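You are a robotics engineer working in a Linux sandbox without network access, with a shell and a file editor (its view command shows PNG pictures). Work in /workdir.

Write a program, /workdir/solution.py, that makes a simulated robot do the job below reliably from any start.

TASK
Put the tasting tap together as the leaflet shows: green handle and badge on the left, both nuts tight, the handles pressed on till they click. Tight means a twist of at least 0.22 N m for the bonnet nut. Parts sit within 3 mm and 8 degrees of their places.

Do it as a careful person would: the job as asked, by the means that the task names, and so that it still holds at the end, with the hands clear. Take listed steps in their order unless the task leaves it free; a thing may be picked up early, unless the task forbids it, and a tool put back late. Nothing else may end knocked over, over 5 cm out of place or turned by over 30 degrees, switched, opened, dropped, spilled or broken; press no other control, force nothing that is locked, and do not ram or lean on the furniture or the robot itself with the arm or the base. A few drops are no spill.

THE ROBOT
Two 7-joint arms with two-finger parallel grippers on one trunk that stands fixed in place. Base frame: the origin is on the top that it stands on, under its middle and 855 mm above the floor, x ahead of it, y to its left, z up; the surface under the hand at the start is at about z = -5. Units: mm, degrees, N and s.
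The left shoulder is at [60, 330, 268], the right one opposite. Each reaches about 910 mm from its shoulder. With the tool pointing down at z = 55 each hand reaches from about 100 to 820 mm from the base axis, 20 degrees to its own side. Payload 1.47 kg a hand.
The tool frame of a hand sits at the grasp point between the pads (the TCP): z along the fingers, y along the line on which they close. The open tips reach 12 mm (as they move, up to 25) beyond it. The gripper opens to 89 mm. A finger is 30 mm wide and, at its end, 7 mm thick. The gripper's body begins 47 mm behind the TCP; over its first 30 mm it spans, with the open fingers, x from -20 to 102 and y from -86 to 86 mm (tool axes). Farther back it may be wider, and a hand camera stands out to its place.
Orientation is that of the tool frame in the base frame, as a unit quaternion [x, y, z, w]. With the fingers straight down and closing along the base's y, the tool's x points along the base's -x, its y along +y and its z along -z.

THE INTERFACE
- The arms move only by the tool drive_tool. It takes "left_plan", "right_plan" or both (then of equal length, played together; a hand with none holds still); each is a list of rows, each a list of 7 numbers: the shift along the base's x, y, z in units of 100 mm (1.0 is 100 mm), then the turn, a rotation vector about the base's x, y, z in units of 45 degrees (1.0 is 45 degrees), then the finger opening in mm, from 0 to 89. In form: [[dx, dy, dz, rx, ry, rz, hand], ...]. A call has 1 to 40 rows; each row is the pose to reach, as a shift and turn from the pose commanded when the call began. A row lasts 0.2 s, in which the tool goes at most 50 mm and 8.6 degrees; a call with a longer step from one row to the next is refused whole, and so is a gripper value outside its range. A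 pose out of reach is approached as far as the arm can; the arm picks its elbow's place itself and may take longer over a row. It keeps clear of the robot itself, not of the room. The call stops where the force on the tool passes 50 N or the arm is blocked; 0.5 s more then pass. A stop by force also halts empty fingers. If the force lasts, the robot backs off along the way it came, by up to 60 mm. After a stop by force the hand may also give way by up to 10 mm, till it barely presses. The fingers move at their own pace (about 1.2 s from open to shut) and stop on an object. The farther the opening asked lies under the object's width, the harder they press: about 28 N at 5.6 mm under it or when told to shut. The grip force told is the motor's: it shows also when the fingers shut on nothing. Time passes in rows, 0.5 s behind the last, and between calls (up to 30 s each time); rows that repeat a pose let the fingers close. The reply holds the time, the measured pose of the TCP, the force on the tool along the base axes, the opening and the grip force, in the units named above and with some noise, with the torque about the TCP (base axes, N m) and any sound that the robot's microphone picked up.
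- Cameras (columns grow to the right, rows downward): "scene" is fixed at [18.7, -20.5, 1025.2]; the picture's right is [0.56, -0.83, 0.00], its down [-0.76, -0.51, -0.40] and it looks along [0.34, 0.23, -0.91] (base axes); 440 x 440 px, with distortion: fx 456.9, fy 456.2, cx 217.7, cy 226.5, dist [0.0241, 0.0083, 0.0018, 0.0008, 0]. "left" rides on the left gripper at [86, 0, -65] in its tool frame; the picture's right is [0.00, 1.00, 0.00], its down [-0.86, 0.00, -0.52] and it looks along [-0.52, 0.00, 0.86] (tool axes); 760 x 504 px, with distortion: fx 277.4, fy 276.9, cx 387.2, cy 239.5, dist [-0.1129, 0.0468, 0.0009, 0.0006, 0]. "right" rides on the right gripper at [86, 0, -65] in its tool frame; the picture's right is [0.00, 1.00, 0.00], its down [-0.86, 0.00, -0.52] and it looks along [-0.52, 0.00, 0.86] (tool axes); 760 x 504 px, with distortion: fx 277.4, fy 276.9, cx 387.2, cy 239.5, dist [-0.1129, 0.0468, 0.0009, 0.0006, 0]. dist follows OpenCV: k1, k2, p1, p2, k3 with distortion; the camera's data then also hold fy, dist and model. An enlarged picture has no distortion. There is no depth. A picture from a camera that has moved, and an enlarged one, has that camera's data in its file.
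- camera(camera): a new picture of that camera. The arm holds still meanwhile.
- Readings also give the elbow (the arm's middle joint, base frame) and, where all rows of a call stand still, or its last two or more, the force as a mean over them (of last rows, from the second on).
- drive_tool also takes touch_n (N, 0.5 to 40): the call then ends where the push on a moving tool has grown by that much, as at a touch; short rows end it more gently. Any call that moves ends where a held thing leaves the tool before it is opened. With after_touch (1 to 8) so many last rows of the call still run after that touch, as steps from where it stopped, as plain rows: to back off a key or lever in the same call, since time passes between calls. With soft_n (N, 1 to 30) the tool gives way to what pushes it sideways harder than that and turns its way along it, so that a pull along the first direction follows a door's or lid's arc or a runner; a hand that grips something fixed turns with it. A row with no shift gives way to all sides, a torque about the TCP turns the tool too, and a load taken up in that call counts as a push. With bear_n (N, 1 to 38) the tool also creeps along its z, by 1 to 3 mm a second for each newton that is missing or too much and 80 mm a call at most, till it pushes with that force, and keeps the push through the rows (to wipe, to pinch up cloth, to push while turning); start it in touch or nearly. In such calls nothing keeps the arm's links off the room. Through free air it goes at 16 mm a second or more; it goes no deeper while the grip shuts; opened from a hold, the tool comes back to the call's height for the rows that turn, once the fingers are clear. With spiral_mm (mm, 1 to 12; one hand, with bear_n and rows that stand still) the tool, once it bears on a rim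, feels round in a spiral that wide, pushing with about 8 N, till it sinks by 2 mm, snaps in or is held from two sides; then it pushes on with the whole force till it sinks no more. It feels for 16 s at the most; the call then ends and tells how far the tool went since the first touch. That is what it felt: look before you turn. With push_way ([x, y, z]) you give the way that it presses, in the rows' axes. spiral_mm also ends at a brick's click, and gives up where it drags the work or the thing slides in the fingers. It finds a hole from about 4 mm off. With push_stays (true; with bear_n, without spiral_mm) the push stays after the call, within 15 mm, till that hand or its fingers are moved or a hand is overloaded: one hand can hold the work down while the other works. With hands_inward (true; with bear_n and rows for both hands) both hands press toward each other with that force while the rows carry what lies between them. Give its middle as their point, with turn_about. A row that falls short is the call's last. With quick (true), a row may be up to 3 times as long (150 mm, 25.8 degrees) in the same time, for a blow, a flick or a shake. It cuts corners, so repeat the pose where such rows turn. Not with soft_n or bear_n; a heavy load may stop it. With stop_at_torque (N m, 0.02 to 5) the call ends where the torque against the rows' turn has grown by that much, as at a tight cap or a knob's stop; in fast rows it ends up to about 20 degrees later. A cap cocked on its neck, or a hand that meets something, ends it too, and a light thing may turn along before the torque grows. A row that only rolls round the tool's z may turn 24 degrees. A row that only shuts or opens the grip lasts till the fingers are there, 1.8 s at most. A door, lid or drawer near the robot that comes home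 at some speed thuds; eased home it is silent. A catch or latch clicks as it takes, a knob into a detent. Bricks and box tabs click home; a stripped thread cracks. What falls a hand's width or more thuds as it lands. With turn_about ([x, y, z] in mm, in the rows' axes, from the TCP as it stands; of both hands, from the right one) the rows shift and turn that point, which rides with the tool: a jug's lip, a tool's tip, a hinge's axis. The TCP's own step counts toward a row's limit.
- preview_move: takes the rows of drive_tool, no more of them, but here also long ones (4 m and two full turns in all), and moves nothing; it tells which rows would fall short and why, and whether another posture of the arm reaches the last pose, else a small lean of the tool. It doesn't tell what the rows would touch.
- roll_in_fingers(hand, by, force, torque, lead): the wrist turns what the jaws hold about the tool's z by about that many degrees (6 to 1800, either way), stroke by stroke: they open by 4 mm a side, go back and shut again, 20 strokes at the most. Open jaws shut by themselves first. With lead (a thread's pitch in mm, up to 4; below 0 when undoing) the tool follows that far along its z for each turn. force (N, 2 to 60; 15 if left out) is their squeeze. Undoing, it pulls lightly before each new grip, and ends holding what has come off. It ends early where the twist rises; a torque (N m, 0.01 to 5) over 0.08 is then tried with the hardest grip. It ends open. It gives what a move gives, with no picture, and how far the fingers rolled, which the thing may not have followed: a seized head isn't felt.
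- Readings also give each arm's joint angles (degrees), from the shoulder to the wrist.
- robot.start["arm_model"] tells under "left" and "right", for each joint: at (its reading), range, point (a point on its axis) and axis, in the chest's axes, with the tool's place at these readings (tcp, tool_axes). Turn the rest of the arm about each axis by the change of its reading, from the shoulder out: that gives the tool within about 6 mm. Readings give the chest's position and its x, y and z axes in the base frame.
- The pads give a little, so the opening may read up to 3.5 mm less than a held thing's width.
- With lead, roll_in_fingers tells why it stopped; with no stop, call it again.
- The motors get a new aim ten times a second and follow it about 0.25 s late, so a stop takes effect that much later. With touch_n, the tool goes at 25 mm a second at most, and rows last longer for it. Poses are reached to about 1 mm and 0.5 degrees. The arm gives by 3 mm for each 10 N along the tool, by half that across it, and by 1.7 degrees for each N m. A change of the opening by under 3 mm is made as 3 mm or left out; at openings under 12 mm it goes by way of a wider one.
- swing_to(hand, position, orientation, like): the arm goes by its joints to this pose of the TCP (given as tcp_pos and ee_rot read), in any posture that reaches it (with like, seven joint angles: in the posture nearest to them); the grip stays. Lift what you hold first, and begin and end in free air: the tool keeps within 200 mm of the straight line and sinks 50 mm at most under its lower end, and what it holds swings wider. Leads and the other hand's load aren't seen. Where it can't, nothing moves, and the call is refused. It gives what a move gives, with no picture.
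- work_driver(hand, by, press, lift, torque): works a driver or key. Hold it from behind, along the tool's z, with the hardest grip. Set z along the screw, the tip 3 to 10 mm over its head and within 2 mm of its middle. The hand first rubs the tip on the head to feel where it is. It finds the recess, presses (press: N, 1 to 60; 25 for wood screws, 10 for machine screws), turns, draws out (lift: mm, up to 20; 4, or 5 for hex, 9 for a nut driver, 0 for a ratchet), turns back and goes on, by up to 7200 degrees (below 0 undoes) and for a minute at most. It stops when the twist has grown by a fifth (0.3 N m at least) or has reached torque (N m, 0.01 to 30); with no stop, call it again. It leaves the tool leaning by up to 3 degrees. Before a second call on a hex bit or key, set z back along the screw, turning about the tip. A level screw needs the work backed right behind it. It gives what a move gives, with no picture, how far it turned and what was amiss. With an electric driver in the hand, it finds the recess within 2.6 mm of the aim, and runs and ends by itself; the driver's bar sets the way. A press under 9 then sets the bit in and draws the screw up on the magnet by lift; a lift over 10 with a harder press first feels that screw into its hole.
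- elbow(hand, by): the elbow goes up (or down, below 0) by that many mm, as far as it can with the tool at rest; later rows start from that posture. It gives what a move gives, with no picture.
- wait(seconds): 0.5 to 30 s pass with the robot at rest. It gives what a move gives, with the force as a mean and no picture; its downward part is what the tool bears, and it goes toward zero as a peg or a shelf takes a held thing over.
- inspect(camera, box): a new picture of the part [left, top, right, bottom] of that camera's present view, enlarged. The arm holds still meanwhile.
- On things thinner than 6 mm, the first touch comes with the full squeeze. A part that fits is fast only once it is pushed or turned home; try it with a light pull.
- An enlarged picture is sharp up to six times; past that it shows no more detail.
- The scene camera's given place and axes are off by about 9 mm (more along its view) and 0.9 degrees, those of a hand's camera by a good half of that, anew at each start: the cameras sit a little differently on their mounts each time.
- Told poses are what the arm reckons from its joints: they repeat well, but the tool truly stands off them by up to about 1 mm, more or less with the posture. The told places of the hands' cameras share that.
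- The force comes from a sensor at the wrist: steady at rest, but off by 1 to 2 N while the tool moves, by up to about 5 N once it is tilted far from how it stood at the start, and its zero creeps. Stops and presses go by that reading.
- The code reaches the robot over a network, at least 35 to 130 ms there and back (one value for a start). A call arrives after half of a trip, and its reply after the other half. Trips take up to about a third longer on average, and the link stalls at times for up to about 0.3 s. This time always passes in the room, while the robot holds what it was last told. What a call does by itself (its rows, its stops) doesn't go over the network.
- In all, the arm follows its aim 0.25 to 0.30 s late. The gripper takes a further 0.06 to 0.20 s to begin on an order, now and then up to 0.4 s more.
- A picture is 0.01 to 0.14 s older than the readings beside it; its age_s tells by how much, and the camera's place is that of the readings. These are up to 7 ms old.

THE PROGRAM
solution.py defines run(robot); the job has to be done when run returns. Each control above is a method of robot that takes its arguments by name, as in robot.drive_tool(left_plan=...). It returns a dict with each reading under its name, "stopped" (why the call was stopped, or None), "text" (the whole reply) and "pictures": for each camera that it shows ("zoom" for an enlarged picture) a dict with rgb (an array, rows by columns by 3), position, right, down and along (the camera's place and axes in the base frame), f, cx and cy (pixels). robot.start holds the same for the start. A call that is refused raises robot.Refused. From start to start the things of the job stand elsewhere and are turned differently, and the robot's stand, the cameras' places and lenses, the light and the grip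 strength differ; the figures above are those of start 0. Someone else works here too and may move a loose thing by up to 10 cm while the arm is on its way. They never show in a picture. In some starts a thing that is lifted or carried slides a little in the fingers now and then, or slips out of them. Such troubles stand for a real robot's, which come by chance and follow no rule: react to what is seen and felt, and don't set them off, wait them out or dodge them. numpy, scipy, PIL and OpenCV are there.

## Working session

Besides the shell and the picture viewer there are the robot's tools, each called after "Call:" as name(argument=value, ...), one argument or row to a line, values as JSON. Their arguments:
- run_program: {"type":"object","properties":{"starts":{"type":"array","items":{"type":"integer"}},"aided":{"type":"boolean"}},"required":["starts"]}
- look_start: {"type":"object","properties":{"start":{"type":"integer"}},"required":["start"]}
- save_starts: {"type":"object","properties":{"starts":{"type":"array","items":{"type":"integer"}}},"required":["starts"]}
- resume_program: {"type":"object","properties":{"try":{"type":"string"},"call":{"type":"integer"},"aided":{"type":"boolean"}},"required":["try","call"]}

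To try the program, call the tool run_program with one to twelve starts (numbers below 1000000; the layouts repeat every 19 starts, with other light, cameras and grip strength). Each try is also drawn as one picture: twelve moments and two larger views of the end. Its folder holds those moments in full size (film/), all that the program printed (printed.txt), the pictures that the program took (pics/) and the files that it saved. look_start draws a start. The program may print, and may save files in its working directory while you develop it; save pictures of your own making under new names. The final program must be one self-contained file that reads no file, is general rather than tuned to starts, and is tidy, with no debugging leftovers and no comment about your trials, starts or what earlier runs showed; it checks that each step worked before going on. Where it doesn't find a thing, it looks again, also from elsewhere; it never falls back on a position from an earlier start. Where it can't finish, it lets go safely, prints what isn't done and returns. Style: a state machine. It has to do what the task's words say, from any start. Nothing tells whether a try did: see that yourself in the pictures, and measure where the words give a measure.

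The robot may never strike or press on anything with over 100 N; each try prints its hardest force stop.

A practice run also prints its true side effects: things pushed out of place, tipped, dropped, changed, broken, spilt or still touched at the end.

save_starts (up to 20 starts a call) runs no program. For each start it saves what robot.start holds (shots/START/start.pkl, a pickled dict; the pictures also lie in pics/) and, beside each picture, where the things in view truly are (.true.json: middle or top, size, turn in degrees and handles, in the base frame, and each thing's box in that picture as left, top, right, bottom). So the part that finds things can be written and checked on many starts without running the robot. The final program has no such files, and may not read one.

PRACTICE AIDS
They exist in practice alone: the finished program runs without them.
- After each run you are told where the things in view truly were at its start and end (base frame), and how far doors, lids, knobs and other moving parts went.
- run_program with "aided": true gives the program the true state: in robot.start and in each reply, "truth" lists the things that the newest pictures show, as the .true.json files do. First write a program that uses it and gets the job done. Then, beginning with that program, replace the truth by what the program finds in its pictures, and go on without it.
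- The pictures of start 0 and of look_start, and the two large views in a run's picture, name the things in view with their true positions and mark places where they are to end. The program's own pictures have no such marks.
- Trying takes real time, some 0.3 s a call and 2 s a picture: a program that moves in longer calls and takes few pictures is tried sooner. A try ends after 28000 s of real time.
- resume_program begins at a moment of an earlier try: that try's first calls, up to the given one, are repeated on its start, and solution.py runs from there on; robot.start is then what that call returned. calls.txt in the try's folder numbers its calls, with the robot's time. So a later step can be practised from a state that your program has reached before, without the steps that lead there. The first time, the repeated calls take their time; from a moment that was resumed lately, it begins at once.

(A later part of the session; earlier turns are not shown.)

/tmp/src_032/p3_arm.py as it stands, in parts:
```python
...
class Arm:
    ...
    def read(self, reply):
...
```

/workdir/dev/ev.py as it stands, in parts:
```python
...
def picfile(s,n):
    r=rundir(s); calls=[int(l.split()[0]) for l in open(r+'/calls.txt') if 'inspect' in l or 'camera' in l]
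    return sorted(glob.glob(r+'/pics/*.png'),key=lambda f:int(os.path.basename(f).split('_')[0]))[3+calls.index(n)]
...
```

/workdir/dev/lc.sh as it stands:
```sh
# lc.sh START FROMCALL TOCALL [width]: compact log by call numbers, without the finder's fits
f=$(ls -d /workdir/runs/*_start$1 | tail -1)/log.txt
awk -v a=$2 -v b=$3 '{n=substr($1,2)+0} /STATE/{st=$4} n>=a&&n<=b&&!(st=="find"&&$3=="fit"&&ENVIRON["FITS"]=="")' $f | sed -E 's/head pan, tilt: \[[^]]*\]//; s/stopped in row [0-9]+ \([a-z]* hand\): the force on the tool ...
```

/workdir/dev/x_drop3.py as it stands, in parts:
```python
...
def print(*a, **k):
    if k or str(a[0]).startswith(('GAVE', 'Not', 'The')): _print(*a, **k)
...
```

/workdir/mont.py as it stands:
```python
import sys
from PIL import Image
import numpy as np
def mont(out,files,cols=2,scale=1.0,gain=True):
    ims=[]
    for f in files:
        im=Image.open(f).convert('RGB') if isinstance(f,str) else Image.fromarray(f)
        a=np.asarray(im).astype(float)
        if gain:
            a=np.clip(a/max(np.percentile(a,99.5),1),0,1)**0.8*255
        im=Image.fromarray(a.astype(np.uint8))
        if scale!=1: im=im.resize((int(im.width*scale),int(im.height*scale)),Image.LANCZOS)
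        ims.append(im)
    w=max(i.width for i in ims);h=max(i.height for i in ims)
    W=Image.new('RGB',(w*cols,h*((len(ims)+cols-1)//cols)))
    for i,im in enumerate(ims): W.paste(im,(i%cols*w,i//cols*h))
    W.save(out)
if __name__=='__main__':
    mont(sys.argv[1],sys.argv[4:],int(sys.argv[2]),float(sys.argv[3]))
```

```bash
cd /workdir && FITS=1 sh dev/lc.sh 136 338 470 130 | grep -v -E '^\[[0-9]+\] (swing|cpu)' | head -120
```

```text
[338] fit NUT (-30.3,-58.4,181.3 t0.2@61 x@0) [-0.3 -0.9 -0.7] e0.76 c0.83 s0.74
[338] fit NUT (-30.3,-58.4,181.3 t0.2@62 x@0) [-0.3 -0.9 -0.7] e0.76 c0.83 s0.75
[338] find green badge
[342] seen BADGE_green (89.7,-254.4,0.0 t0.1@171 x@-0) H s0.53
[343] seen BADGE_green (89.5,-169.8,0.2 t0.0@-147 x@0) H s0.46
[344] seen BADGE_green (-53.4,-280.7,16.7 t80.7@-15 x@76) A s0.61
[345] seen BADGE_green (-43.0,-280.7,4.6 t24.7@-30 x@-104) A s0.60
[346] fit BADGE_green (62.5,-312.1,6.9 t60.0@170 x@-100) none
[347] fit HANDLE_green (-10.0,-170.0,0.0 t0.0@90 x@0) none
[348] fit HANDLE_green (-10.0,-255.0,0.0 t0.0@90 x@0) none
[349] seen HANDLE_green (-55.5,-280.2,9.4 t86.3@-13 x@-13) R s0.62
[350] fit HANDLE_green (68.6,-331.7,8.3 t70.0@150 x@150) none
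[351] fit HANDLE_green (13.7,-299.3,39.1 t110.0@165 x@-15) none
[352] fit HANDLE_green (92.0,-266.0,0.0 t0.0@90 x@0) none
[353] seen BADGE_white (89.5,-169.7,0.3 t0.0@-150 x@0) H s0.76
[354] seen HANDLE_white (-10.3,-170.4,0.2 t0.1@99 x@-0) H s0.77
[360] seen BADGE_green (88.7,-255.0,0.0 t0.1@-0 x@-0) H s0.58
[361] fit BADGE_green (90.0,-170.0,0.0 t0.0@90 x@0) none
[362] seen BADGE_green (-48.4,-278.6,28.2 t79.8@-14 x@-106) A s0.58
[363] fit BADGE_green (58.3,-315.5,6.9 t60.0@150 x@-120) none
[364] fit BADGE_green (-1.5,-288.1,6.9 t60.0@170 x@-100) none
[365] fit HANDLE_green (-10.0,-255.0,0.0 t0.0@90 x@0) none
[366] fit HANDLE_green (-10.0,-170.0,0.0 t0.0@90 x@0) none
[367] seen HANDLE_green (-55.9,-280.1,9.8 t86.7@-13 x@-13) R s0.70
[368] seen BADGE_white (88.8,-170.2,0.2 t0.1@180 x@-0) H s0.70
[369] seen HANDLE_white (-10.6,-170.5,0.2 t0.1@115 x@-0) H s0.74
[378] seen BADGE_green (90.4,-254.3,0.0 t0.1@-166 x@0) H s0.58
[379] fit BADGE_green (90.0,-170.0,0.0 t0.0@90 x@0) none
[380] fit BADGE_green (-42.5,-279.9,6.9 t60.0@-10 x@80) none
[381] fit BADGE_green (-70.3,-256.5,6.9 t60.0@-30 x@60) none
[382] fit BADGE_green (-10.5,-296.1,6.9 t60.0@10 x@100) none
[383] fit BADGE_green (129.1,-236.6,2.3 t50.0@160 x@160) none
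[384] fit BADGE_green (250.9,-478.0,-6.7 t50.0@180 x@180) none
[385] seen HANDLE_green (-55.1,-279.3,8.8 t86.0@-13 x@-13) R s0.74
[386] seen BADGE_white (90.0,-169.4,0.3 t0.1@180 x@0) H s0.69
[387] seen HANDLE_white (-10.0,-169.3,0.2 t0.1@-56 x@-0) H s0.80
[391] approach green badge
[391] drag green badge
[393] drive r (20.4,-279.7,399.8 t0.1@-51 x@-90) w 0.0 
[395] drive r (4.2,-263.0,109.9 t15.2@44 x@-2) w 0.0 
[396] drive r (-1.4,-268.2,80.7 t15.2@44 x@-2) w 0.0 T 
[397] drive r (-1.1,-267.9,64.7 t15.2@44 x@-2) w 0.0 T 
[398] drive r (-0.9,-267.9,63.8 t15.2@44 x@-2) w 0.0 
[399] drive r (-30.5,-309.2,63.9 t15.2@44 x@-2) w 0.0 T 
[400] drive r (-30.3,-308.8,80.0 t15.2@44 x@-2) w 0.0 T 
[401] drive r (-24.1,-303.2,108.7 t15.2@44 x@-2) w 0.0 T 
[401] find green badge
[402] drive r (-24.5,-303.8,259.0 t15.2@44 x@-2) w 0.0 
[406] seen BADGE_green (89.3,-254.2,0.0 t0.1@177 x@-0) H s0.51
[407] seen BADGE_green (89.2,-169.7,0.2 t0.1@-167 x@0) H s0.46
[408] fit BADGE_green (-34.5,-287.9,6.9 t60.0@-10 x@80) none
[409] seen BADGE_green (-0.8,-297.5,47.9 t125.3@162 x@-103) A s0.52
[410] fit BADGE_green (62.5,-312.1,6.9 t60.0@170 x@-100) none
[411] fit HANDLE_green (-10.0,-170.0,0.0 t0.0@90 x@0) none
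[412] fit HANDLE_green (-10.0,-255.0,0.0 t0.0@90 x@0) none
[413] seen HANDLE_green (-55.9,-280.0,9.1 t86.5@-13 x@-13) R s0.61
[414] fit HANDLE_green (68.6,-331.7,8.3 t70.0@150 x@150) none
[415] fit HANDLE_green (13.7,-299.3,39.1 t110.0@165 x@-15) none
[416] fit HANDLE_green (88.0,-258.0,0.0 t0.0@90 x@0) none
[417] seen BADGE_white (89.2,-169.7,0.3 t0.0@-165 x@0) H s0.75
[418] seen HANDLE_white (-10.6,-170.1,0.2 t0.1@92 x@-0) H s0.75
[424] seen BADGE_green (88.9,-255.0,0.0 t0.0@-0 x@-0) H s0.56
[425] fit BADGE_green (90.0,-170.0,0.0 t0.0@90 x@0) none
[426] seen BADGE_green (-47.4,-275.8,40.5 t107.5@-20 x@-106) A s0.56
[427] seen BADGE_green (-49.0,-276.3,36.3 t107.5@-20 x@74) A s0.55
[428] fit BADGE_green (58.3,-315.5,6.9 t60.0@150 x@-120) none
[429] fit HANDLE_green (-10.0,-255.0,0.0 t0.0@90 x@0) none
[430] fit HANDLE_green (-10.0,-170.0,0.0 t0.0@90 x@0) none
[431] seen HANDLE_green (-55.8,-280.2,9.7 t86.3@-13 x@-13) R s0.71
[432] seen BADGE_white (88.8,-170.2,0.2 t0.1@180 x@-0) H s0.71
[433] seen HANDLE_white (-10.6,-170.4,0.3 t0.1@124 x@-0) H s0.72
[442] seen BADGE_green (90.3,-254.0,-0.0 t0.1@-175 x@0) H s0.61
[443] fit BADGE_green (90.0,-170.0,0.0 t0.0@90 x@0) none
[444] fit BADGE_green (-42.5,-279.9,6.9 t60.0@-10 x@80) none
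[445] fit BADGE_green (-74.5,-288.1,6.9 t60.0@10 x@100) none
[446] fit BADGE_green (46.5,-324.8,6.9 t60.0@130 x@-140) none
[447] fit BADGE_green (129.1,-236.6,2.3 t50.0@160 x@160) none
[448] seen HANDLE_green (-55.0,-279.1,8.8 t86.0@-13 x@-13) R s0.75
[449] seen BADGE_white (90.0,-169.1,0.3 t0.1@-174 x@0) H s0.70
[450] seen HANDLE_white (-10.0,-169.0,0.2 t0.1@-46 x@-0) H s0.76
[454] approach green badge
[456] drive r (19.8,-280.0,399.9 t0.3@-115 x@-90) w 27.9 
[458] drive r (90.4,-257.0,127.9 t11.9@-90 x@-90) w 27.9 
[458] grasp green badge
[460] seen BADGE_green (89.7,-254.1,-0.3 t0.1@-164 x@-0) H s0.80
[461] drive r (89.9,-256.7,93.0 t11.7@-91 x@-90) w 27.9 T 
[463] seen BADGE_green (89.5,-254.0,-0.6 t0.1@-176 x@-0) H s0.74
[464] drive r (89.5,-256.7,58.3 t11.7@-91 x@-90) w 27.9 T 
[465] drive r (89.2,-256.8,58.1 t11.8@-91 x@-90) w 8.0 
[466] drive r (89.2,-256.8,58.1 t11.8@-91 x@-90) w 8.0 
[467] drive r (89.5,-256.1,93.6 t11.8@-91 x@-90) w 8.0 
[468] drive r (88.8,-256.6,127.9 t11.8@-91 x@-90) w 8.0 
[468] carry green badge
[470] fit BADGE_green (89.7,-253.6,69.1 t0.5@-135 x@-0) [0.3 0. 0.1] e0.75 c0.83 s0.73
[470] fit BADGE_green (89.8,-253.6,69.1 t0.4@-90 x@-1) [0.4 0.1 0.1] e0.72 c0.88 s0.71
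```

```bash
cd /workdir && cat src/p2_vision.py src/p5_find.py
```

```text
# ---------------------------------------------------------------- vision

GREYS = ("white", "black", "steel")
PLAINNESS = ("red", "brass", "green", *GREYS)
CLEAR = 0.62    # a fit's score that leaves no doubt


def ramp(x, low, high):
    return np.clip((x - low) / (high - low), 0, 1)


def tint(rgb, colour):
    """How much each pixel looks like the named colour, from 0 to 1."""
    log = np.log(cv2.GaussianBlur(rgb, (0, 0), 0.8) + 4)
    red, blue = log[..., 0] - log[..., 1], log[..., 2] - log[..., 1]
    board = ramp(blue - red, 0.3, 0.4) * ramp(blue, 0.05, 0.12)
    if colour == "blue":
        return board
    if colour == "red":
        return ramp(red, 0.45, 0.6) * ramp(blue, -0.6, -0.45)
    if colour == "brass":
        return ramp(blue, -0.55, -0.7) * ramp(red, -0.1, 0.02) * ramp(red, 0.55, 0.45)
    if colour == "green":
        return ramp(red, -0.25, -0.4) * ramp(blue, -0.1, -0.2)
    grey = ramp(np.hypot(red, blue), 0.3, 0.2)
    lightness = log[..., 1] - np.median(log[..., 1][board > 0.5] if board.mean() > 0.05 else log[..., 1] - 0.6)
    if colour == "white":
        return grey * ramp(lightness, 0.3, 0.6)
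    if colour == "black":
        return grey * ramp(lightness, 0.5, 0.25)
    return grey


class View:
    """A picture, the pose of its camera and the hand that took it."""

    def __init__(self, picture, mount=EYE, tool=None, width=0.0, gains=1.0):
        self.picture, self.tool, self.width = picture, tool, width
        self.rgb = np.multiply(picture["rgb"], gains, dtype=np.float32)
        self.size = np.array(self.rgb.shape[1::-1])
        self.told = EYE.copy()
        self.told[:3] = np.transpose([picture[k] for k in ("right", "down", "along", "position")])
        self.pose = self.told @ mount
        self.eye = place(self.pose)

    def project(self, points):
        pic = self.picture
        p = (np.asarray(points, float) - self.eye) @ self.pose[:3, :3]
        x, y = (np.clip(p[..., i] / np.maximum(p[..., 2], 1), -3, 3) for i in (0, 1))
        if pic.get("dist") is not None:
            k1, k2, p1, p2 = pic["dist"][:4]
            r = x * x + y * y
            g = 1 + k1 * r + k2 * r * r
            x, y = x * g + 2 * p1 * x * y + p2 * (r + 2 * x * x), y * g + p1 * (r + 2 * y * y) + 2 * p2 * x * y
        return np.stack([pic["cx"] + pic["f"] * x, pic["cy"] + pic.get("fy", pic["f"]) * y], -1)

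    def shows(self, points):
        """Which points lie in the picture and not behind the hand."""
        uv = self.project(points)
        seen = ((uv > 2) & (uv < self.size - 3)).all(-1)
        if self.tool is not None:
            points, eye = apply(inv(self.tool), points), apply(inv(self.tool), [self.eye])
            for block in fingers(self.width - 1) + [PALM]:
                seen &= ~block.hides(points, eye)
        return seen

    def sample(self, image, uv):
        uv = uv.astype(np.float32)
        return cv2.remap(image, uv[..., 0], uv[..., 1], cv2.INTER_LINEAR, borderMode=cv2.BORDER_REPLICATE)

    def from_above(self, frame, low, high, z, pitch=1.0):
        """The picture laid on a level plane of frame: colours, what is seen, and the plane's points."""
        x, y = np.meshgrid(np.arange(low[0], high[0], pitch), np.arange(low[1], high[1], pitch))
        points = apply(frame, np.c_[x.ravel(), y.ravel(), np.full(x.size, z)])
        seen = self.shows(points).reshape(x.shape)
        points = points.reshape(x.shape + (3,))
        return self.sample(self.rgb, self.project(points)), seen, points


@dataclass
class Fit:
    pose: np.ndarray
    edges: float        # share of the outline that the picture bears out
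    colour: float       # share of the core that has the right colour
    stray: float        # distance from the guess, in sigmas
    points: int = 1     # how much of the outline is in view
    cover: float = 0.0  # share of the picture's right colour that lies within the outline

    @property
    def score(self):
        return self.edges - 0.3 * (1 - self.colour) ** 2 - 0.008 * self.stray ** 2

    @property
    def good(self):
        return self.score > 0.45 and (self.colour > 0.35 or self.edges > 0.75)


class Fitter:
    """Fits a shape to a view. The shape may move from a guess by sigma, along and about the axes of pivot."""

    def __init__(self, view, shape, guess, sigma, pivot=None):
        self.view, self.shape, self.sigma = view, shape, np.array(sigma, float)
        self.pivot = shift(*along(guess, shape.middle)) if pivot is None else pivot
        self.rest = inv(self.pivot) @ guess
        self.scale = view.picture["f"] / np.linalg.norm(along(guess, shape.middle) - view.eye)
        self.grain = shape.grain * max(4, self.scale)
        self.small = cv2.resize(view.rgb, None, fx=1 / self.grain, fy=1 / self.grain, interpolation=cv2.INTER_AREA)
        self.tint = tint(self.small, shape.colour)
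        self.smooth = np.sqrt(cv2.GaussianBlur(view.rgb, (0, 0), 0.45 * self.grain) + 4)
        self.noise = 0.08 + 2.5 * np.median(np.linalg.norm(self.smooth[::4, 2:] - self.smooth[::4, :-2], axis=2))

    def pose(self, x):
        return self.pivot @ twist(x * self.sigma) @ self.rest

    def pixels(self, x, points):
        return self.view.project(apply(self.pose(x), points))

    def outline(self, x):
        """The shape's visible edge points, their pixels, their normals and how x moves them along those."""
        pose = self.pose(x)
        eye = apply(inv(pose), [self.view.eye])[0]
        points, ways = map(np.concatenate, zip(*(body.edges(eye) for body in self.shape.bodies)))
        seen = self.view.shows(apply(pose, points))
        for body in self.shape.bodies:
            seen &= ~body.hides(points, eye)
        points, ways = points[seen], ways[seen]
        uv = self.pixels(x, points)
        normals = unit(self.pixels(x, points + 0.1 * ways) - uv)[:, ::-1] * [1, -1]
        slopes = ((self.pixels(x + 0.01 * np.eye(6), points) - uv) * normals).sum(-1).T / 0.01
        return points, uv, normals, slopes

    def edge_maps(self):
        """Strength of the picture's edges in eight directions."""
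        image = np.sqrt(cv2.GaussianBlur(self.small, (0, 0), 0.6) + 4)
        gx, gy = cv2.Sobel(image, -1, 1, 0), cv2.Sobel(image, -1, 0, 1)
        xx, xy, yy = (gx * gx).sum(2), (gx * gy).sum(2), (gy * gy).sum(2)
        size = np.sqrt(xx + yy) + 1e-6
        ridge = np.maximum(size - 0.8 * cv2.GaussianBlur(size, (0, 0), 2.5), 0)
        strength = ridge ** 2 / (ridge ** 2 + (2 * np.median(size) + 0.3) ** 2)
        return [(strength * ((xx * c * c + 2 * xy * c * s + yy * s * s) / size ** 2) ** 4).astype(np.float32)
                for c, s in ((np.cos(a), np.sin(a)) for a in np.arange(8) * np.pi / 8)]

    def cells(self, x, points):
        uv = np.clip((self.pixels(x, points) + 0.5) / self.grain, 0, np.subtract(self.tint.shape[::-1], 1)).astype(int)
        return uv[..., 1], uv[..., 0]

    def search(self, rng):
        """Coarse to fine random search for the pose whose edges and colour agree best with the picture."""
        maps, core = self.edge_maps(), self.shape.core
        core = core[self.view.shows(apply(self.pose(np.zeros(6)), core))]
        best, tries = np.zeros(6), rng.normal(size=(3000, 6)) * rng.uniform(0.3, 1.6, (3000, 1))
        for blur in (5, 3, 2, 1, 1):
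            points, _, normals, slopes = self.outline(best)
            if len(points) < 20:
                break
            soft = np.array([cv2.GaussianBlur(cv2.dilate(m, np.ones((blur | 1,) * 2)), (0, 0), 0.7 * blur) for m in maps])
            some = rng.permutation(len(points))[:160]
            directions = np.rint(heading(normals[some]) / 22.5).astype(int) % 8
            score = soft[(directions, *self.cells(tries, points[some]))].mean(1) - 0.004 * (tries ** 2).sum(1)
            score += 0.25 * self.tint[self.cells(tries, core)].sum(1) / max(len(core), 1)
            parents = tries[np.argsort(-score)[:50]]
            best = parents[0]
            stiffness = slopes.T @ slopes / (len(points) * (0.35 * blur * self.grain) ** 2) + 4 * np.eye(6)
            jitter = rng.multivariate_normal(np.zeros(6), inv(stiffness), 1000)
            tries = np.r_[parents, np.repeat(parents, 20, 0) + jitter]
        return best

    def nearest_edges(self, uv, normals, reach):
        """Offsets along the normals to the picture's edges, and how clear these are."""
        t = np.arange(-int(reach) - 2, int(reach) + 3)
        lines = uv[:, None] + normals[:, None] * t[:, None]
        across = normals[:, None, ::-1] * [1, -1] * self.grain
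        profile = sum(self.view.sample(self.smooth, lines + k * across) for k in (-1, 0, 1)) / 3
        slope = np.linalg.norm(profile[:, 2:] - profile[:, :-2], axis=2)
        left, mid, right = slope[:, :-2], slope[:, 1:-1], slope[:, 2:]
        clear = mid ** 2 / (mid ** 2 + self.noise ** 2) * (mid >= left) * (mid >= right)
        pick = np.arange(len(uv)), (clear * mid ** 0.3 * np.exp(-(t[2:-2] / reach) ** 2)).argmax(1)
        fine = 0.5 * (left - right) / np.minimum(left - 2 * mid + right, -1e-6)
        return t[2:-2][pick[1]] + np.clip(fine[pick], -1, 1), clear[pick]

    def fit(self, tries=1):
        rng = np.random.default_rng(0)
        return max((self.refine(self.search(rng)) for _ in range(tries)), key=lambda fit: fit.score)

    def refine(self, x):
        """Draws the outline onto the nearest edges."""
        for reach in (3, 2.5, 2, 2, 2, 2):
            points, uv, normals, slopes = self.outline(x)
            if len(points) < 20:
                return Fit(self.pose(x), 0.0, 0.0, 0.0)
            offsets, clear = self.nearest_edges(uv, normals, reach * self.grain)
            agree = clear / (1 + (offsets / self.grain) ** 4)
            weighted = slopes.T * agree / (0.8 * self.grain) ** 2
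            x = x + np.linalg.solve(weighted @ slopes + np.eye(6), weighted @ offsets - x)
        core = self.shape.core[self.view.shows(apply(self.pose(x), self.shape.core))]
        hull = cv2.convexHull(np.stack(self.cells(x, self.shape.extent)[::-1], -1).astype(np.int32))
        return Fit(self.pose(x), agree.mean(), self.tint[self.cells(x, core)].sum() / max(len(core), 1), np.linalg.norm(x), len(points),
                   (cv2.fillConvexPoly(0 * self.tint, hull, 1) * self.tint).sum() / (self.tint.sum() + 1))


# ---------------------------------------------------------------- finding things

# How far a part may be shifted and turned from where it is thought to be
IN_HOLDER, RESTING = (2, 2, 0.3, 0.1, 0.1, 1.5), (4, 4, 0.6, 0.6, 0.6, 8)
HELD_OUT, ANYHOW = (2, 2, 2, 3, 3, 3), (5, 5, 6, 12, 12, 12)


def within(points, corners, margin=0.0):
    low, high = corners
    return ((points[..., :2] > np.subtract(low, margin)) & (points[..., :2] < np.add(high, margin))).all(-1)


def find_board(views):
    """The tower's rough pose from where the blue board shows, and how well that fits, from 0 to 1."""
    pitch, blue = 4.0, []
    for view in views:
        colours, seen, points = view.from_above(EYE, (-60, -760), (860, 860), 4, pitch)
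        blue.append(tint(colours, "blue") * seen)
    blue = np.mean(blue, 0).astype(np.float32)
    spots = np.stack(np.meshgrid(np.arange(-300, 301, pitch), np.arange(-420, 421, pitch)), -1)
    fits = []
    for yaw in np.arange(-40, 40.1, 1.0):
        local = spots @ turn(z=yaw)[:2, :2]
        board = within(local, BOARD) & (local[..., 0] < RAIL) & ~within(local, BASE)
        pattern = np.where(board, 1.0, -1.5 * within(local, BOARD, 40)) / board.sum()
        _, score, _, (i, j) = cv2.minMaxLoc(cv2.matchTemplate(blue, pattern.astype(np.float32), cv2.TM_CCORR))
        fits.append((shift(*points[j + spots.shape[0] // 2, i + spots.shape[1] // 2]) @ turn(z=yaw), score))
    return max(fits, key=lambda fit: fit[1])


def colour_cast(view, tower):
    """How much more red, green and blue than usual the board shows."""
    colours, seen, points = view.from_above(tower, *BOARD, 0, 4.0)
    bare = colours[seen & ~within(apply(inv(tower), points), BASE, 20)]
    return np.clip(np.median((bare + 1) / (bare[:, 1:2] + 1), 0) / BOARD_COLOUR, 0.8, 1.25) if len(bare) else 1.0


class Calibration:
    """Finds the tower and how a camera sits on its hand, from looks at both collars from several sides."""
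    BETWEEN = shift(-30, 0, COLLAR_Z)
    TOPS = np.array([(0, -57.5, 16), (0, 57.5, 16)])
    SIGMA = np.array([3, 3, 7, 0.4, 0.4, 0.4, 15, 15, 8, 0.02, 0.02, 3])

    def __init__(self, arm):
        self.arm, self.rough, self.looks, self.error = arm, arm.tower, [], np.inf

    def poses(self, x):
        mount, tower = twist((x * self.SIGMA).reshape(2, 6))
        return mount, self.rough @ tower

    def misfit(self, x):
        mount, tower = self.poses(x)
        misses = np.array([np.cross(apply(inv(camera @ mount) @ tower @ self.BETWEEN, self.TOPS), rays) for camera, rays in self.looks])
        return np.r_[misses.mean(1), 2 * (misses[:, 0] - misses[:, 1])].ravel()

    def look(self):
        arm = self.arm
        guess = arm.tower @ self.BETWEEN
        view = arm.zoom(apply(guess, COLLARS.extent), 15 if self.looks else 35)
        fit = Fitter(view, COLLARS, guess, (9, 9, 6, 0.7, 0.5, 2)).fit(3)
        if fit.good:
            self.looks.append((view.told, unit(apply(inv(view.pose) @ fit.pose, self.TOPS))))
            x = least_squares(lambda x: np.r_[self.misfit(x) / 0.4, x], np.zeros(12)).x
            arm.mount, arm.tower = self.poses(x)
            self.error = np.abs(self.misfit(x)).max()


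def ground(points):
    """Height of the bench, the board, the tower's base or the tray under points of the tower's frame."""
    return np.max([np.where(within(points, (low[:2], high[:2])), high[2], -FAR) for low, high in BAY[:4]], 0)


class Closeup:
    """An enlarged picture of where a part is thought to be, and what can be made out in it."""

    def __init__(self, arm, guesses):
        self.shape, self.guesses, self.to_tower = guesses[0].shape, guesses, inv(arm.tower)
        self.view = arm.zoom(np.concatenate([apply(part.pose, self.shape.extent) for part in guesses]), 8 + self.shape.size / 5)

    def hover(self, pose):
        """How far the part would be above anything that could bear it; below 0, how deep it would be sunk in."""
        gaps = [box_gap(apply(self.to_tower @ pose, self.shape.extent), low, high).min() for low, high in BAY[:5]]
        return min(*gaps[:3], max(min(gaps), 0))

    def grounded(self, pose):
        """The pose moved along the line of sight till the part rests on something."""
        sight = self.view.eye - along(pose, self.shape.middle)
        return shift(*-self.hover(pose) * sight / sight[2]) @ pose

    def judge(self, pose, sigma):
        """Fits the part near a pose. Gives its merit, the part with a score that allows for how likely it is to lie so, and the fit."""
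        fit = Fitter(self.view, self.shape.look(pose), pose, sigma).fit()
        doubt = np.interp(self.hover(fit.pose), [-20, -1, 2, 30], [0.4, 0, 0, 0.12]) * (sigma != IN_HOLDER) + 0.04 * (sigma == ANYHOW)
        doubt += 0.5 * (self.shape.middle > TALL and angle(fit.pose[:3, 2], UP) > 135)
        doubt += 0.5 * ramp(self.view.shows(apply(fit.pose, self.shape.extent)).mean(), 0.6, 0.2)
        return fit.score - doubt + 0.25 * (fit.cover + fit.colour), Part(self.shape, fit.pose, sigma, fit.score - doubt), fit

    def part(self):
        """The part at or near one of the guesses, or None."""
        verdicts = []
        for guess in self.guesses:
            verdicts.append(self.judge(guess.pose, guess.sigma))
            if guess.sigma == IN_HOLDER and verdicts[-1][1].score > 0.6:
                return verdicts[-1][1]
        merit, part, fit = max(verdicts, key=itemgetter(0))
        while fit.score > 0.3 and part.sigma != IN_HOLDER:
            poses = [part.pose, self.grounded(part.pose)] + [part.pose @ echo for echo in self.shape.echoes]
            best = max((self.judge(*case) for case in product(poses, {part.sigma, ANYHOW})), key=itemgetter(0))
            if best[0] < merit + 0.01:
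                break
            merit, part, fit = best
        if self.hover(part.pose) < 0:
            part.pose = self.grounded(part.pose)
        return part if fit.good and part.score > 0.45 else None


class Search:
    """Looks for loose parts: colours in one view suggest where they are, enlarged pictures confirm it."""

    def __init__(self, arm, view, before, known):
        self.arm, self.view = arm, view
        spots = np.stack(np.meshgrid(np.arange(-300.0, 260, 4), arm.sign * np.arange(-110.0, 480, 4), 0.0), -1).reshape(-1, 3)
        spots[:, 2] = ground(spots)
        free = (spots[:, 0] < RAIL) | (spots[:, 1] < LEAFLET_END) & ~within(spots, BOARD, (15, 0))
        self.spots = spots[view.shows(apply(arm.tower, spots)) & free]
        self.telling = np.maximum(self.board(), self.changes(before))
        self.open = np.ones(view.rgb.shape[:2], np.float32)
        self.explain(known)

    def board(self):
        """Where the blue board lies in the picture."""
        blue = within(self.spots, BOARD, -6) & ~within(self.spots, BASE, 6)
        board = np.zeros(self.view.rgb.shape[:2], np.float32)
        u, v = self.view.project(apply(self.arm.tower, self.spots[blue])).astype(int).T
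        board[v, u] = 1
        return cv2.morphologyEx(board, cv2.MORPH_CLOSE, np.ones((7, 7)))

    def changes(self, before):
        """Where the picture differs from an earlier one from the same place."""
        marks = apply(self.arm.tower, self.spots[::37])
        warp = cv2.findHomography(before.project(marks), self.view.project(marks))[0]
        now, then = (np.log(cv2.GaussianBlur(rgb, (0, 0), 0.9) + 15) for rgb in (
            self.view.rgb, cv2.warpPerspective(before.rgb, warp, self.view.size.tolist(), borderMode=cv2.BORDER_REPLICATE)))
        then += np.median(now - then, (0, 1))
        excess = np.maximum(now - cv2.dilate(then, None), cv2.erode(then, None) - now).mean(2)
        return cv2.morphologyEx(ramp(excess, 0.03, 0.08), cv2.MORPH_CLOSE, np.ones((9, 9)))

    def explain(self, balls):
        """Leaves out what these balls cover."""
        radii = self.view.picture["f"] * balls[:, 3] / np.linalg.norm(balls[:, :3] - self.view.eye, axis=1)
        for uv, radius in zip(self.view.project(balls[:, :3]), radii):
            cv2.circle(self.open, np.clip(uv, -9999, 9999).astype(int).tolist(), int(radius + 1), 0, -1)

    def share(self, mask, shape, poses):
        """How much of the shape's core the mask covers, at each pose."""
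        return self.view.sample(mask, self.view.project(apply(poses.reshape(-1, 4, 4), shape.core))).mean(1)

    def mask(self, shape):
        """Where the shape's colour shows. Shades of grey tell something only against the board or where they are new."""
        mask = tint(self.view.rgb, shape.colour) * self.open
        if shape.colour in GREYS:
            mask *= self.telling
        if shape.colour == "steel":
            lightness = np.log(cv2.GaussianBlur(self.view.rgb.min(2), (0, 0), 0.8) + 15)
            streaks = ramp(cv2.morphologyEx(lightness, cv2.MORPH_TOPHAT, np.ones((11, 11))), 0.12, 0.3)
            mask *= streaks * (1 - 0.5 * tint(self.view.rgb, "black"))
        too_wide = ramp(cv2.GaussianBlur(mask, (0, 0), shape.size / 4), 0.3, 1.0)
        return cv2.GaussianBlur(mask, (0, 0), 0.8) * (1 - too_wide)

    def guesses(self, shape):
        """Parts that the colours suggest: in the holders first, then resting anywhere in any way they can."""
        view, tower, mask = self.view, self.arm.tower, self.mask(shape)
        held = [Part(shape, tower @ shift(*spot), IN_HOLDER) for spot in HOLDERS.get(shape, ()) if spot[1] * self.arm.sign > 0]
        voted = [(1 + self.share(mask, shape, part.pose)[0], part) for part in held if view.shows([part.middle])[0]]
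        near = cv2.dilate(mask, np.ones((9, 9)))
        for (tilt, headings), sigma in [*product(shape.rests, [RESTING]), *product(shape.perches, [ANYHOW])]:
            turns = np.array([shape.resting(tilt, a) for a in headings])
            uv = np.clip(view.project(apply(tower, self.spots + along(turns[0], shape.middle))), 0, view.size - 1).astype(int)
            spots = self.spots[near[uv[:, 1], uv[:, 0]] > 0.35]
            spots = spots[::1 + len(spots) * len(headings) // 30000]
            poses = (tower @ twist(np.c_[spots, 0 * spots])[:, None] @ turns).reshape(-1, 4, 4) if len(spots) else tower[None]
            votes = self.share(mask, shape.look(tilt), poses)
            for _ in range(8):
                best = poses[votes.argmax()]
                if votes.max() > 0.3:
                    voted.append((votes.max(), Part(shape, best, sigma)))
                same = np.linalg.norm(along(poses, shape.middle) - along(best, shape.middle), axis=1) < 30
                alike = (angle(poses[:, :3, 2], best[:3, 2]) < 50) | (votes < 0.75 * votes.max())
                votes[same & alike] = 0
        return [part for _, part in sorted(voted, key=lambda vote: -vote[0])]

    def parts(self, shape, count):
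        """Up to count parts of this shape, the clearest first."""
        view, guesses, found = self.view, self.guesses(shape), []
        while sum(part.score > CLEAR for part in found) < count:
            guesses = [part for part in guesses if self.share(self.open, shape, part.pose) > 0.4]
            if not guesses:
                break
            ray = unit(guesses[0].middle - view.eye)
            rivals = [part for part in guesses if np.linalg.norm(np.cross(part.middle - view.eye, ray)) < 30]
            guesses = [part for part in guesses if part not in rivals]
            if part := Closeup(self.arm, rivals).part():
                found.append(part)
                if part.score > CLEAR:
                    self.explain(part.balls)
        return clearest(found, count)


def clearest(parts, count):
    """That many of the parts at the most, none of them twice, the clearest first."""
    parts = sorted(parts, key=lambda part: -part.score)
    return [part for i, part in enumerate(parts) if all(np.linalg.norm(part.middle - other.middle) > 12 for other in parts[:i])][:count]
```

```bash
cd /workdir && cat dev/ev.py | head -70; cat dev/shim.py; FITS=1 sh dev/lc.sh 137 322 470 130 | grep -E 'seen|find' | head -60
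```

```text
exec(open('/workdir/dev/vt.py').read())
import os
def rundir(s): return s if isinstance(s,str) and '/' in s else f'/workdir/runs/{s}' if isinstance(s,str) else sorted(glob.glob(f'/workdir/runs/*_start{s}'))[-1]
def events(s): return pickle.load(open(rundir(s)+'/events.pkl','rb'))
def SH(n): return HANDLES[n[7:]] if n.startswith('HANDLE_') else BADGES[n[6:]] if n.startswith('BADGE_') else globals()[n]
def picfile(s,n):
    r=rundir(s); calls=[int(l.split()[0]) for l in open(r+'/calls.txt') if 'inspect' in l or 'camera' in l]
    return sorted(glob.glob(r+'/pics/*.png'),key=lambda f:int(os.path.basename(f).split('_')[0]))[3+calls.index(n)]
def eview(s,e,mount=None):
    d=e[2]; p=dict(d['cam']); p['rgb']=cv2.imread(picfile(s,e[1]))[...,::-1]
    return View(p,d['mount'] if mount is None else mount,d['tool'],d['width'],gains(rundir(s),d['side']))
import functools,json
@functools.lru_cache(None)
def gains(r,side):
    if os.environ.get('NOGAIN'): return 1.0
    e=next((e for e in events(r) if e[0]=='fit' and e[2]['state']=='find' and e[2]['side']==side),None)
    if e is None: return 1.0
    d=e[2]; f=picfile(r,e[1]-1); p=json.load(open(f[:-4]+'.json')); p['rgb']=cv2.imread(f)[...,::-1]
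    return 1/colour_cast(View(p,d['mount'],d['tool'],d['width']),d['tower'])
def rel(T,m):
    r=inv(T)@m; return f'({r[0,3]:.1f},{r[1,3]:.1f},{r[2,3]:.1f} tilt {angle(r[:3,2],UP):.1f}@{heading(r[:3,2]):.0f})'
def showfits(s,ns,size=330,cols=5,refit=False):
    ims=[]
    for e in events(s):
        if e[0]=='fit' and (ns(e) if callable(ns) else e[1] in ns):
            d=e[2]; v=eview(s,e); f=Fitter(v,SH(d['shape']),d['guess'],d['sigma'],d['pivot']).fit() if refit else Fit(d['pose'],d['edges'],d['colour'],0)
            ims.append(draw(v,[(SH(d['shape']),f.pose)],size,f"{e[1]} {d['state']} {d['shape']} e{f.edges:.2f} c{f.colour:.2f}"))
    mont('/tmp/a.png',ims,min(cols,len(ims)),1,False)
def bestfit(s,n): return max((e for e in events(s) if e[0]=='fit' and e[1]==n),key=lambda e:e[2]['edges'])
def show(pairs,size=300,cols=6):
    if os.path.exists('/tmp/a.png'): os.remove('/tmp/a.png')
    ims=[]
    for s,n in pairs: e=bestfit(s,n); ims.append(draw(eview(s,e),[(SH(e[2]['shape']),e[2]['pose'])],size,f"{s} {n} e{e[2]['edges']:.2f}"))
    mont('/tmp/a.png',ims,min(cols,len(ims)),1,False)


# ================= DEV SHIM
import pickle, time, traceback
np.set_printoptions(precision=1, suppress=True, linewidth=220)
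class _D: pass
D = _D(); D.n = 0; D.t = 0.0; D.events = []; D.truth = []; D.job = None; D.f = None
def log(*a):
    if D.f is None: D.f = open('log.txt', 'w')
    print(f'[{D.n} {D.t:.0f}s]', *a, file=D.f, flush=True)
def _name(sh):
    for k, v in globals().items():
        if v is sh: return k
        if k in ('HANDLES', 'BADGES'):
            for c, s in v.items():
                if s is sh: return k[:-1] + '_' + c
    return '?'
def _rel(m, arm=None):
    r = inv((arm or D.job.arm).tower) @ m
    return f'({r[0,3]:.1f},{r[1,3]:.1f},{r[2,3]:.1f} tilt {angle(r[:3,2],UP):.1f}@{heading(r[:3,2]):.0f} x@{heading(r[:3,0]):.0f})'
class _Proxy:
    def __init__(s, r): s._r = r; s.start = r.start; s.Refused = r.Refused
    def __getattr__(s, k):
        f = getattr(s._r, k)
        def g(**kw):
            try: o = f(**kw)
            except s.Refused as e:
                log('REFUSED', k, str(e)[:300]); raise
            D.n += 1; D.t = o.get('time_s', D.t)
            for p in (o.get('pictures') or {}).values(): p['n'] = D.n; p['side'] = kw.get('camera')
            if o.get('truth') and o.get('pictures'): D.truth = o['truth']; D.events.append(('truth', D.n, o['truth']))
            if 'left_tcp_pos' in o and (k != 'wait' or o.get('heard')):
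                h = kw.get('hand') or ('left' if 'left_plan' in kw else 'right'); a = D.job.arms[h]
                m = twist([*o[h + '_tcp_pos'], *Rotation.from_quat(o[h + '_ee_rot']).as_rotvec(degrees=True)])
                extra = [l for l in o['text'].split('\n') if not l.startswith(('left', 'right', 'chest', 'time', 'truth')) and l.strip()]
                opts = {x: y for x, y in kw.items() if x not in ('left_plan', 'right_plan', 'hand', 'position', 'orientation', 'like')}
                log('   ', k[:5], h[0], _rel(m @ turn(x=180), a), 'q', np.rint(o[h + '_joint angles']).astype(int), 'F', np.array(o[h + '_ft_force']), 'w', o[h + '_width'], opts or '',
                    ('dq %.0f' % np.abs(np.array(kw['like']) - o[h + '_joint angles']).max()) if 'like' in kw else '', ' | '.join(extra)[:400])
            return o
        return g
_fit = Fitter.fit
def _logged_fit(self, *a_):
    r = _fit(self, *a_); v = self.view; guess = self.pose(np.zeros(6)); a = D.job.arms.get(v.picture.get('side'), D.job.arm)
    D.events.append(('fit', v.picture.get('n'), dict(shape=_name(self.shape), guess=guess, sigma=self.sigma, pivot=self.pivot, pose=r.pose, edges=r.edges, colour=r.colour, state=D.state, first=any(np.allclose(guess, g) for g in D.guesses),
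        tool=v.tool, width=v.width, mount=inv(v.told) @ v.pose, tower=a.tower, side=a.side, cam={k: x for k, x in v.picture.items() if k != 'rgb'})))
    if D.state not in ('find', 'grasp'): log('  fit', _name(self.shape), _rel(r.pose, a), 'moved', place(inv(a.tower) @ r.pose) - place(inv(a.tower) @ guess), f'e{r.edges:.2f} c{r.colour:.2f} s{r.score:.2f}')
    return r
Fitter.fit = _logged_fit
D.guesses = []; _part = Closeup.part
def _logged_part(self):
    D.guesses = [g.pose for g in self.guesses]; p = _part(self); g = self.guesses[0]
    D.events.append(('part', self.view.picture.get('n'), p and (p.pose, p.sigma, p.score)))
    if p: log('  seen', _name(self.shape), _rel(p.pose), 'HRA'[(IN_HOLDER, RESTING, ANYHOW).index(p.sigma)], 's%.2f' % p.score)
    else: log('  fit', _name(self.shape), _rel(g.pose), 'none')
    return p
Closeup.part = _logged_part
def _wrap_state(name):
    f = getattr(Job, name)
    def g(self):
        D.state = name; c = time.process_time()
        log('STATE', name, self.todo[0].name if self.todo else '')
        try: return f(self)
        except Exception as e:
            log('TROUBLE', name, self.todo[0].name if self.todo else '', repr(e)); raise
        finally:
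            if time.process_time() - c > 4: log('  cpu %.0f' % (time.process_time() - c))
    setattr(Job, name, g)
def _save():
    D.events.append(('end', D.n, {h: dict(mount=a.mount, tower=a.tower) for h, a in D.job.arms.items()}))
    pickle.dump(D.events, open('events.pkl', 'wb'))
def run(robot):
    for s in State:
        if hasattr(Job, s.name.lower()): _wrap_state(s.name.lower())
    D.events.append(('truth', 0, robot.start.get('truth'))); D.state = ''; t0 = time.time()
    D.job = Job(_Proxy(robot))
    try: D.job.run()
    except Exception:
        log(traceback.format_exc()); raise
    finally:
        for h, a in D.job.arms.items(): log(h, 'mount', step_between(EYE, a.mount).round(2).tolist(), 'tower', step_between(EYE, a.tower).round(2).tolist())
        log('END real %.0f cpu %.0f' % (time.time() - t0, time.process_time())); _save()
[322] find green badge
[326] seen BADGE_green (88.8,-254.8,0.0 t0.0@170 x@-0) H s0.50
[329] seen HANDLE_green (-10.9,-254.9,0.0 t0.1@-142 x@0) R s0.50
[332] seen BADGE_white (88.5,-170.1,0.3 t0.1@-13 x@0) H s0.73
[333] seen HANDLE_white (-11.0,-170.7,0.3 t0.1@109 x@-0) H s0.72
[339] seen BADGE_green (87.8,-255.7,0.0 t0.2@-5 x@0) H s0.53
[342] seen HANDLE_green (-11.6,-255.6,0.0 t0.1@51 x@0) R s0.47
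[345] seen BADGE_white (88.2,-170.8,0.3 t0.2@-178 x@-0) H s0.69
[346] seen HANDLE_white (-11.1,-171.2,0.4 t0.1@120 x@-0) H s0.68
[355] seen BADGE_green (90.5,-254.8,0.0 t0.2@-177 x@0) H s0.60
[360] seen HANDLE_green (-9.9,-254.4,0.2 t0.2@-97 x@-0) R s0.60
[364] seen BADGE_white (90.0,-169.9,0.4 t0.0@-144 x@0) H s0.65
[365] seen HANDLE_white (-10.2,-169.9,0.3 t0.1@-31 x@-0) H s0.73
[375] seen BADGE_green (89.0,-257.5,-0.6 t0.2@172 x@0) H s0.73
[378] seen BADGE_green (89.3,-257.8,-0.8 t0.1@173 x@1) H s0.81
[396] find white badge
[400] seen HANDLE_green (-11.1,-255.1,0.0 t0.0@-162 x@0) H s0.53
[402] seen BADGE_white (88.5,-170.2,0.3 t0.1@9 x@0) H s0.71
[403] seen HANDLE_white (-11.0,-170.7,0.3 t0.1@105 x@-0) H s0.72
[408] seen BADGE_white (89.7,-170.2,0.6 t0.0@-105 x@-0) H s0.86
[411] seen BADGE_white (89.8,-170.1,0.2 t0.1@-53 x@1) H s0.72
[434] find green handle
[438] seen HANDLE_green (-11.1,-255.1,0.0 t0.1@-151 x@0) R s0.49
[440] seen HANDLE_white (-11.4,-171.0,0.3 t0.1@90 x@-0) H s0.71
[446] seen HANDLE_green (-11.8,-256.0,0.0 t0.2@92 x@0) R s0.47
[448] seen HANDLE_white (-11.5,-171.4,0.4 t0.1@108 x@-0) H s0.68
[457] seen HANDLE_green (-9.8,-254.6,0.1 t0.1@-90 x@-0) H s0.61
[460] seen HANDLE_white (-10.1,-169.9,0.3 t0.1@-25 x@-0) H s0.73
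[470] seen HANDLE_green (-12.5,-254.6,-0.1 t0.1@-127 x@-0) H s0.81
```

```bash
cd /workdir; cat dev/vt.py | head -50; cat > /tmp/v1.py <<'E'
exec(open('/workdir/dev/ev.py').read())
ims=[]
for s,n in [(136,341),(136,342),(136,344),(136,378),(137,325),(137,326),(137,329),(137,457)]:
    im=cv2.imread(picfile(s,n)); ims.append(cv2.resize(im,(480,318),interpolation=cv2.INTER_AREA)); print(s,n,im.shape,im.mean((0,1)))
cv2.imwrite('/tmp/a.png',np.vstack([np.hstack(ims[i:i+4]) for i in (0,4)]))
E
python /tmp/v1.py
```

```text
import sys,pickle,glob; sys.path[:0]=['/workdir/dev','/workdir']
from mont import mont
from kin import layout
for f in sorted(glob.glob('/workdir/src/p*.py')): exec(compile(open(f).read(),f,'exec'))
np.set_printoptions(precision=2,suppress=True,linewidth=200)
def tower(s):
    T,yaw,_=layout(s); return shift(*T)@turn(z=yaw)
CAM=EYE.copy(); CAM[:3]=np.array([[0,1,0],[-.8557,0,-.5174],[-.5174,0,.8557],[86,0,-65]]).T
def oldview(run,n,w=89,m=np.zeros(6)):
    wide=View(pickle.load(open(f'/workdir/runs/{run}/{n[:-1] if n[-1]=="z" else n.split("_")[0]}.pkl','rb')))
    return View(pickle.load(open(f'/workdir/runs/{run}/{n}.pkl','rb')),twist(m),wide.told@inv(CAM),w)
def draw(v,items,size=380,text=''):
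    im=(np.clip(v.rgb/np.percentile(v.rgb,99.5),0,1)**.7*255).astype(np.uint8); U=[]; D=[]
    for sh,pose in items:
        F=Fitter(v,sh,pose,np.ones(6)); P,uv,n,_=F.outline(np.zeros(6))
        if len(P)==0: U.append(v.project([place(pose)])); continue
        off,cl=F.nearest_edges(uv,n,2*F.grain); U.append(uv); D+=list(zip(uv,cl/(1+(off/F.grain)**4)))
    U=np.concatenate(U); c=(U.min(0)+U.max(0))/2; r=max((U.max(0)-U.min(0)).max()*.62,40); k=size/2/r
    M=np.array([[-k,0,size/2+k*c[0]],[0,-k,size/2+k*c[1]]]); im=cv2.warpAffine(im,M,(size,size),flags=cv2.INTER_CUBIC if k>1 else cv2.INTER_AREA)
    for u,a in D: cv2.circle(im,tuple(np.rint((M@np.r_[u,1])*16).astype(int).tolist()),16,(0,255,255) if a>.5 else (255,0,255),-1,cv2.LINE_AA,4)
    cv2.putText(im,text,(3,14),0,.45,(255,255,0),1,cv2.LINE_AA)
    return im
136 341 (504, 760, 3) [87.16 82.59 78.05]
136 342 (505, 760, 3) [42.82 37.29 29.95]
136 344 (505, 760, 3) [63.88 54.28 43.09]
136 378 (505, 760, 3) [51.28 46.21 39.74]
137 325 (504, 760, 3) [98.66 92.96 85.18]
137 326 (505, 760, 3) [55.06 46.84 36.39]
137 329 (505, 760, 3) [65.9  52.2  38.19]
137 457 (505, 760, 3) [87.85 74.88 60.32]
```

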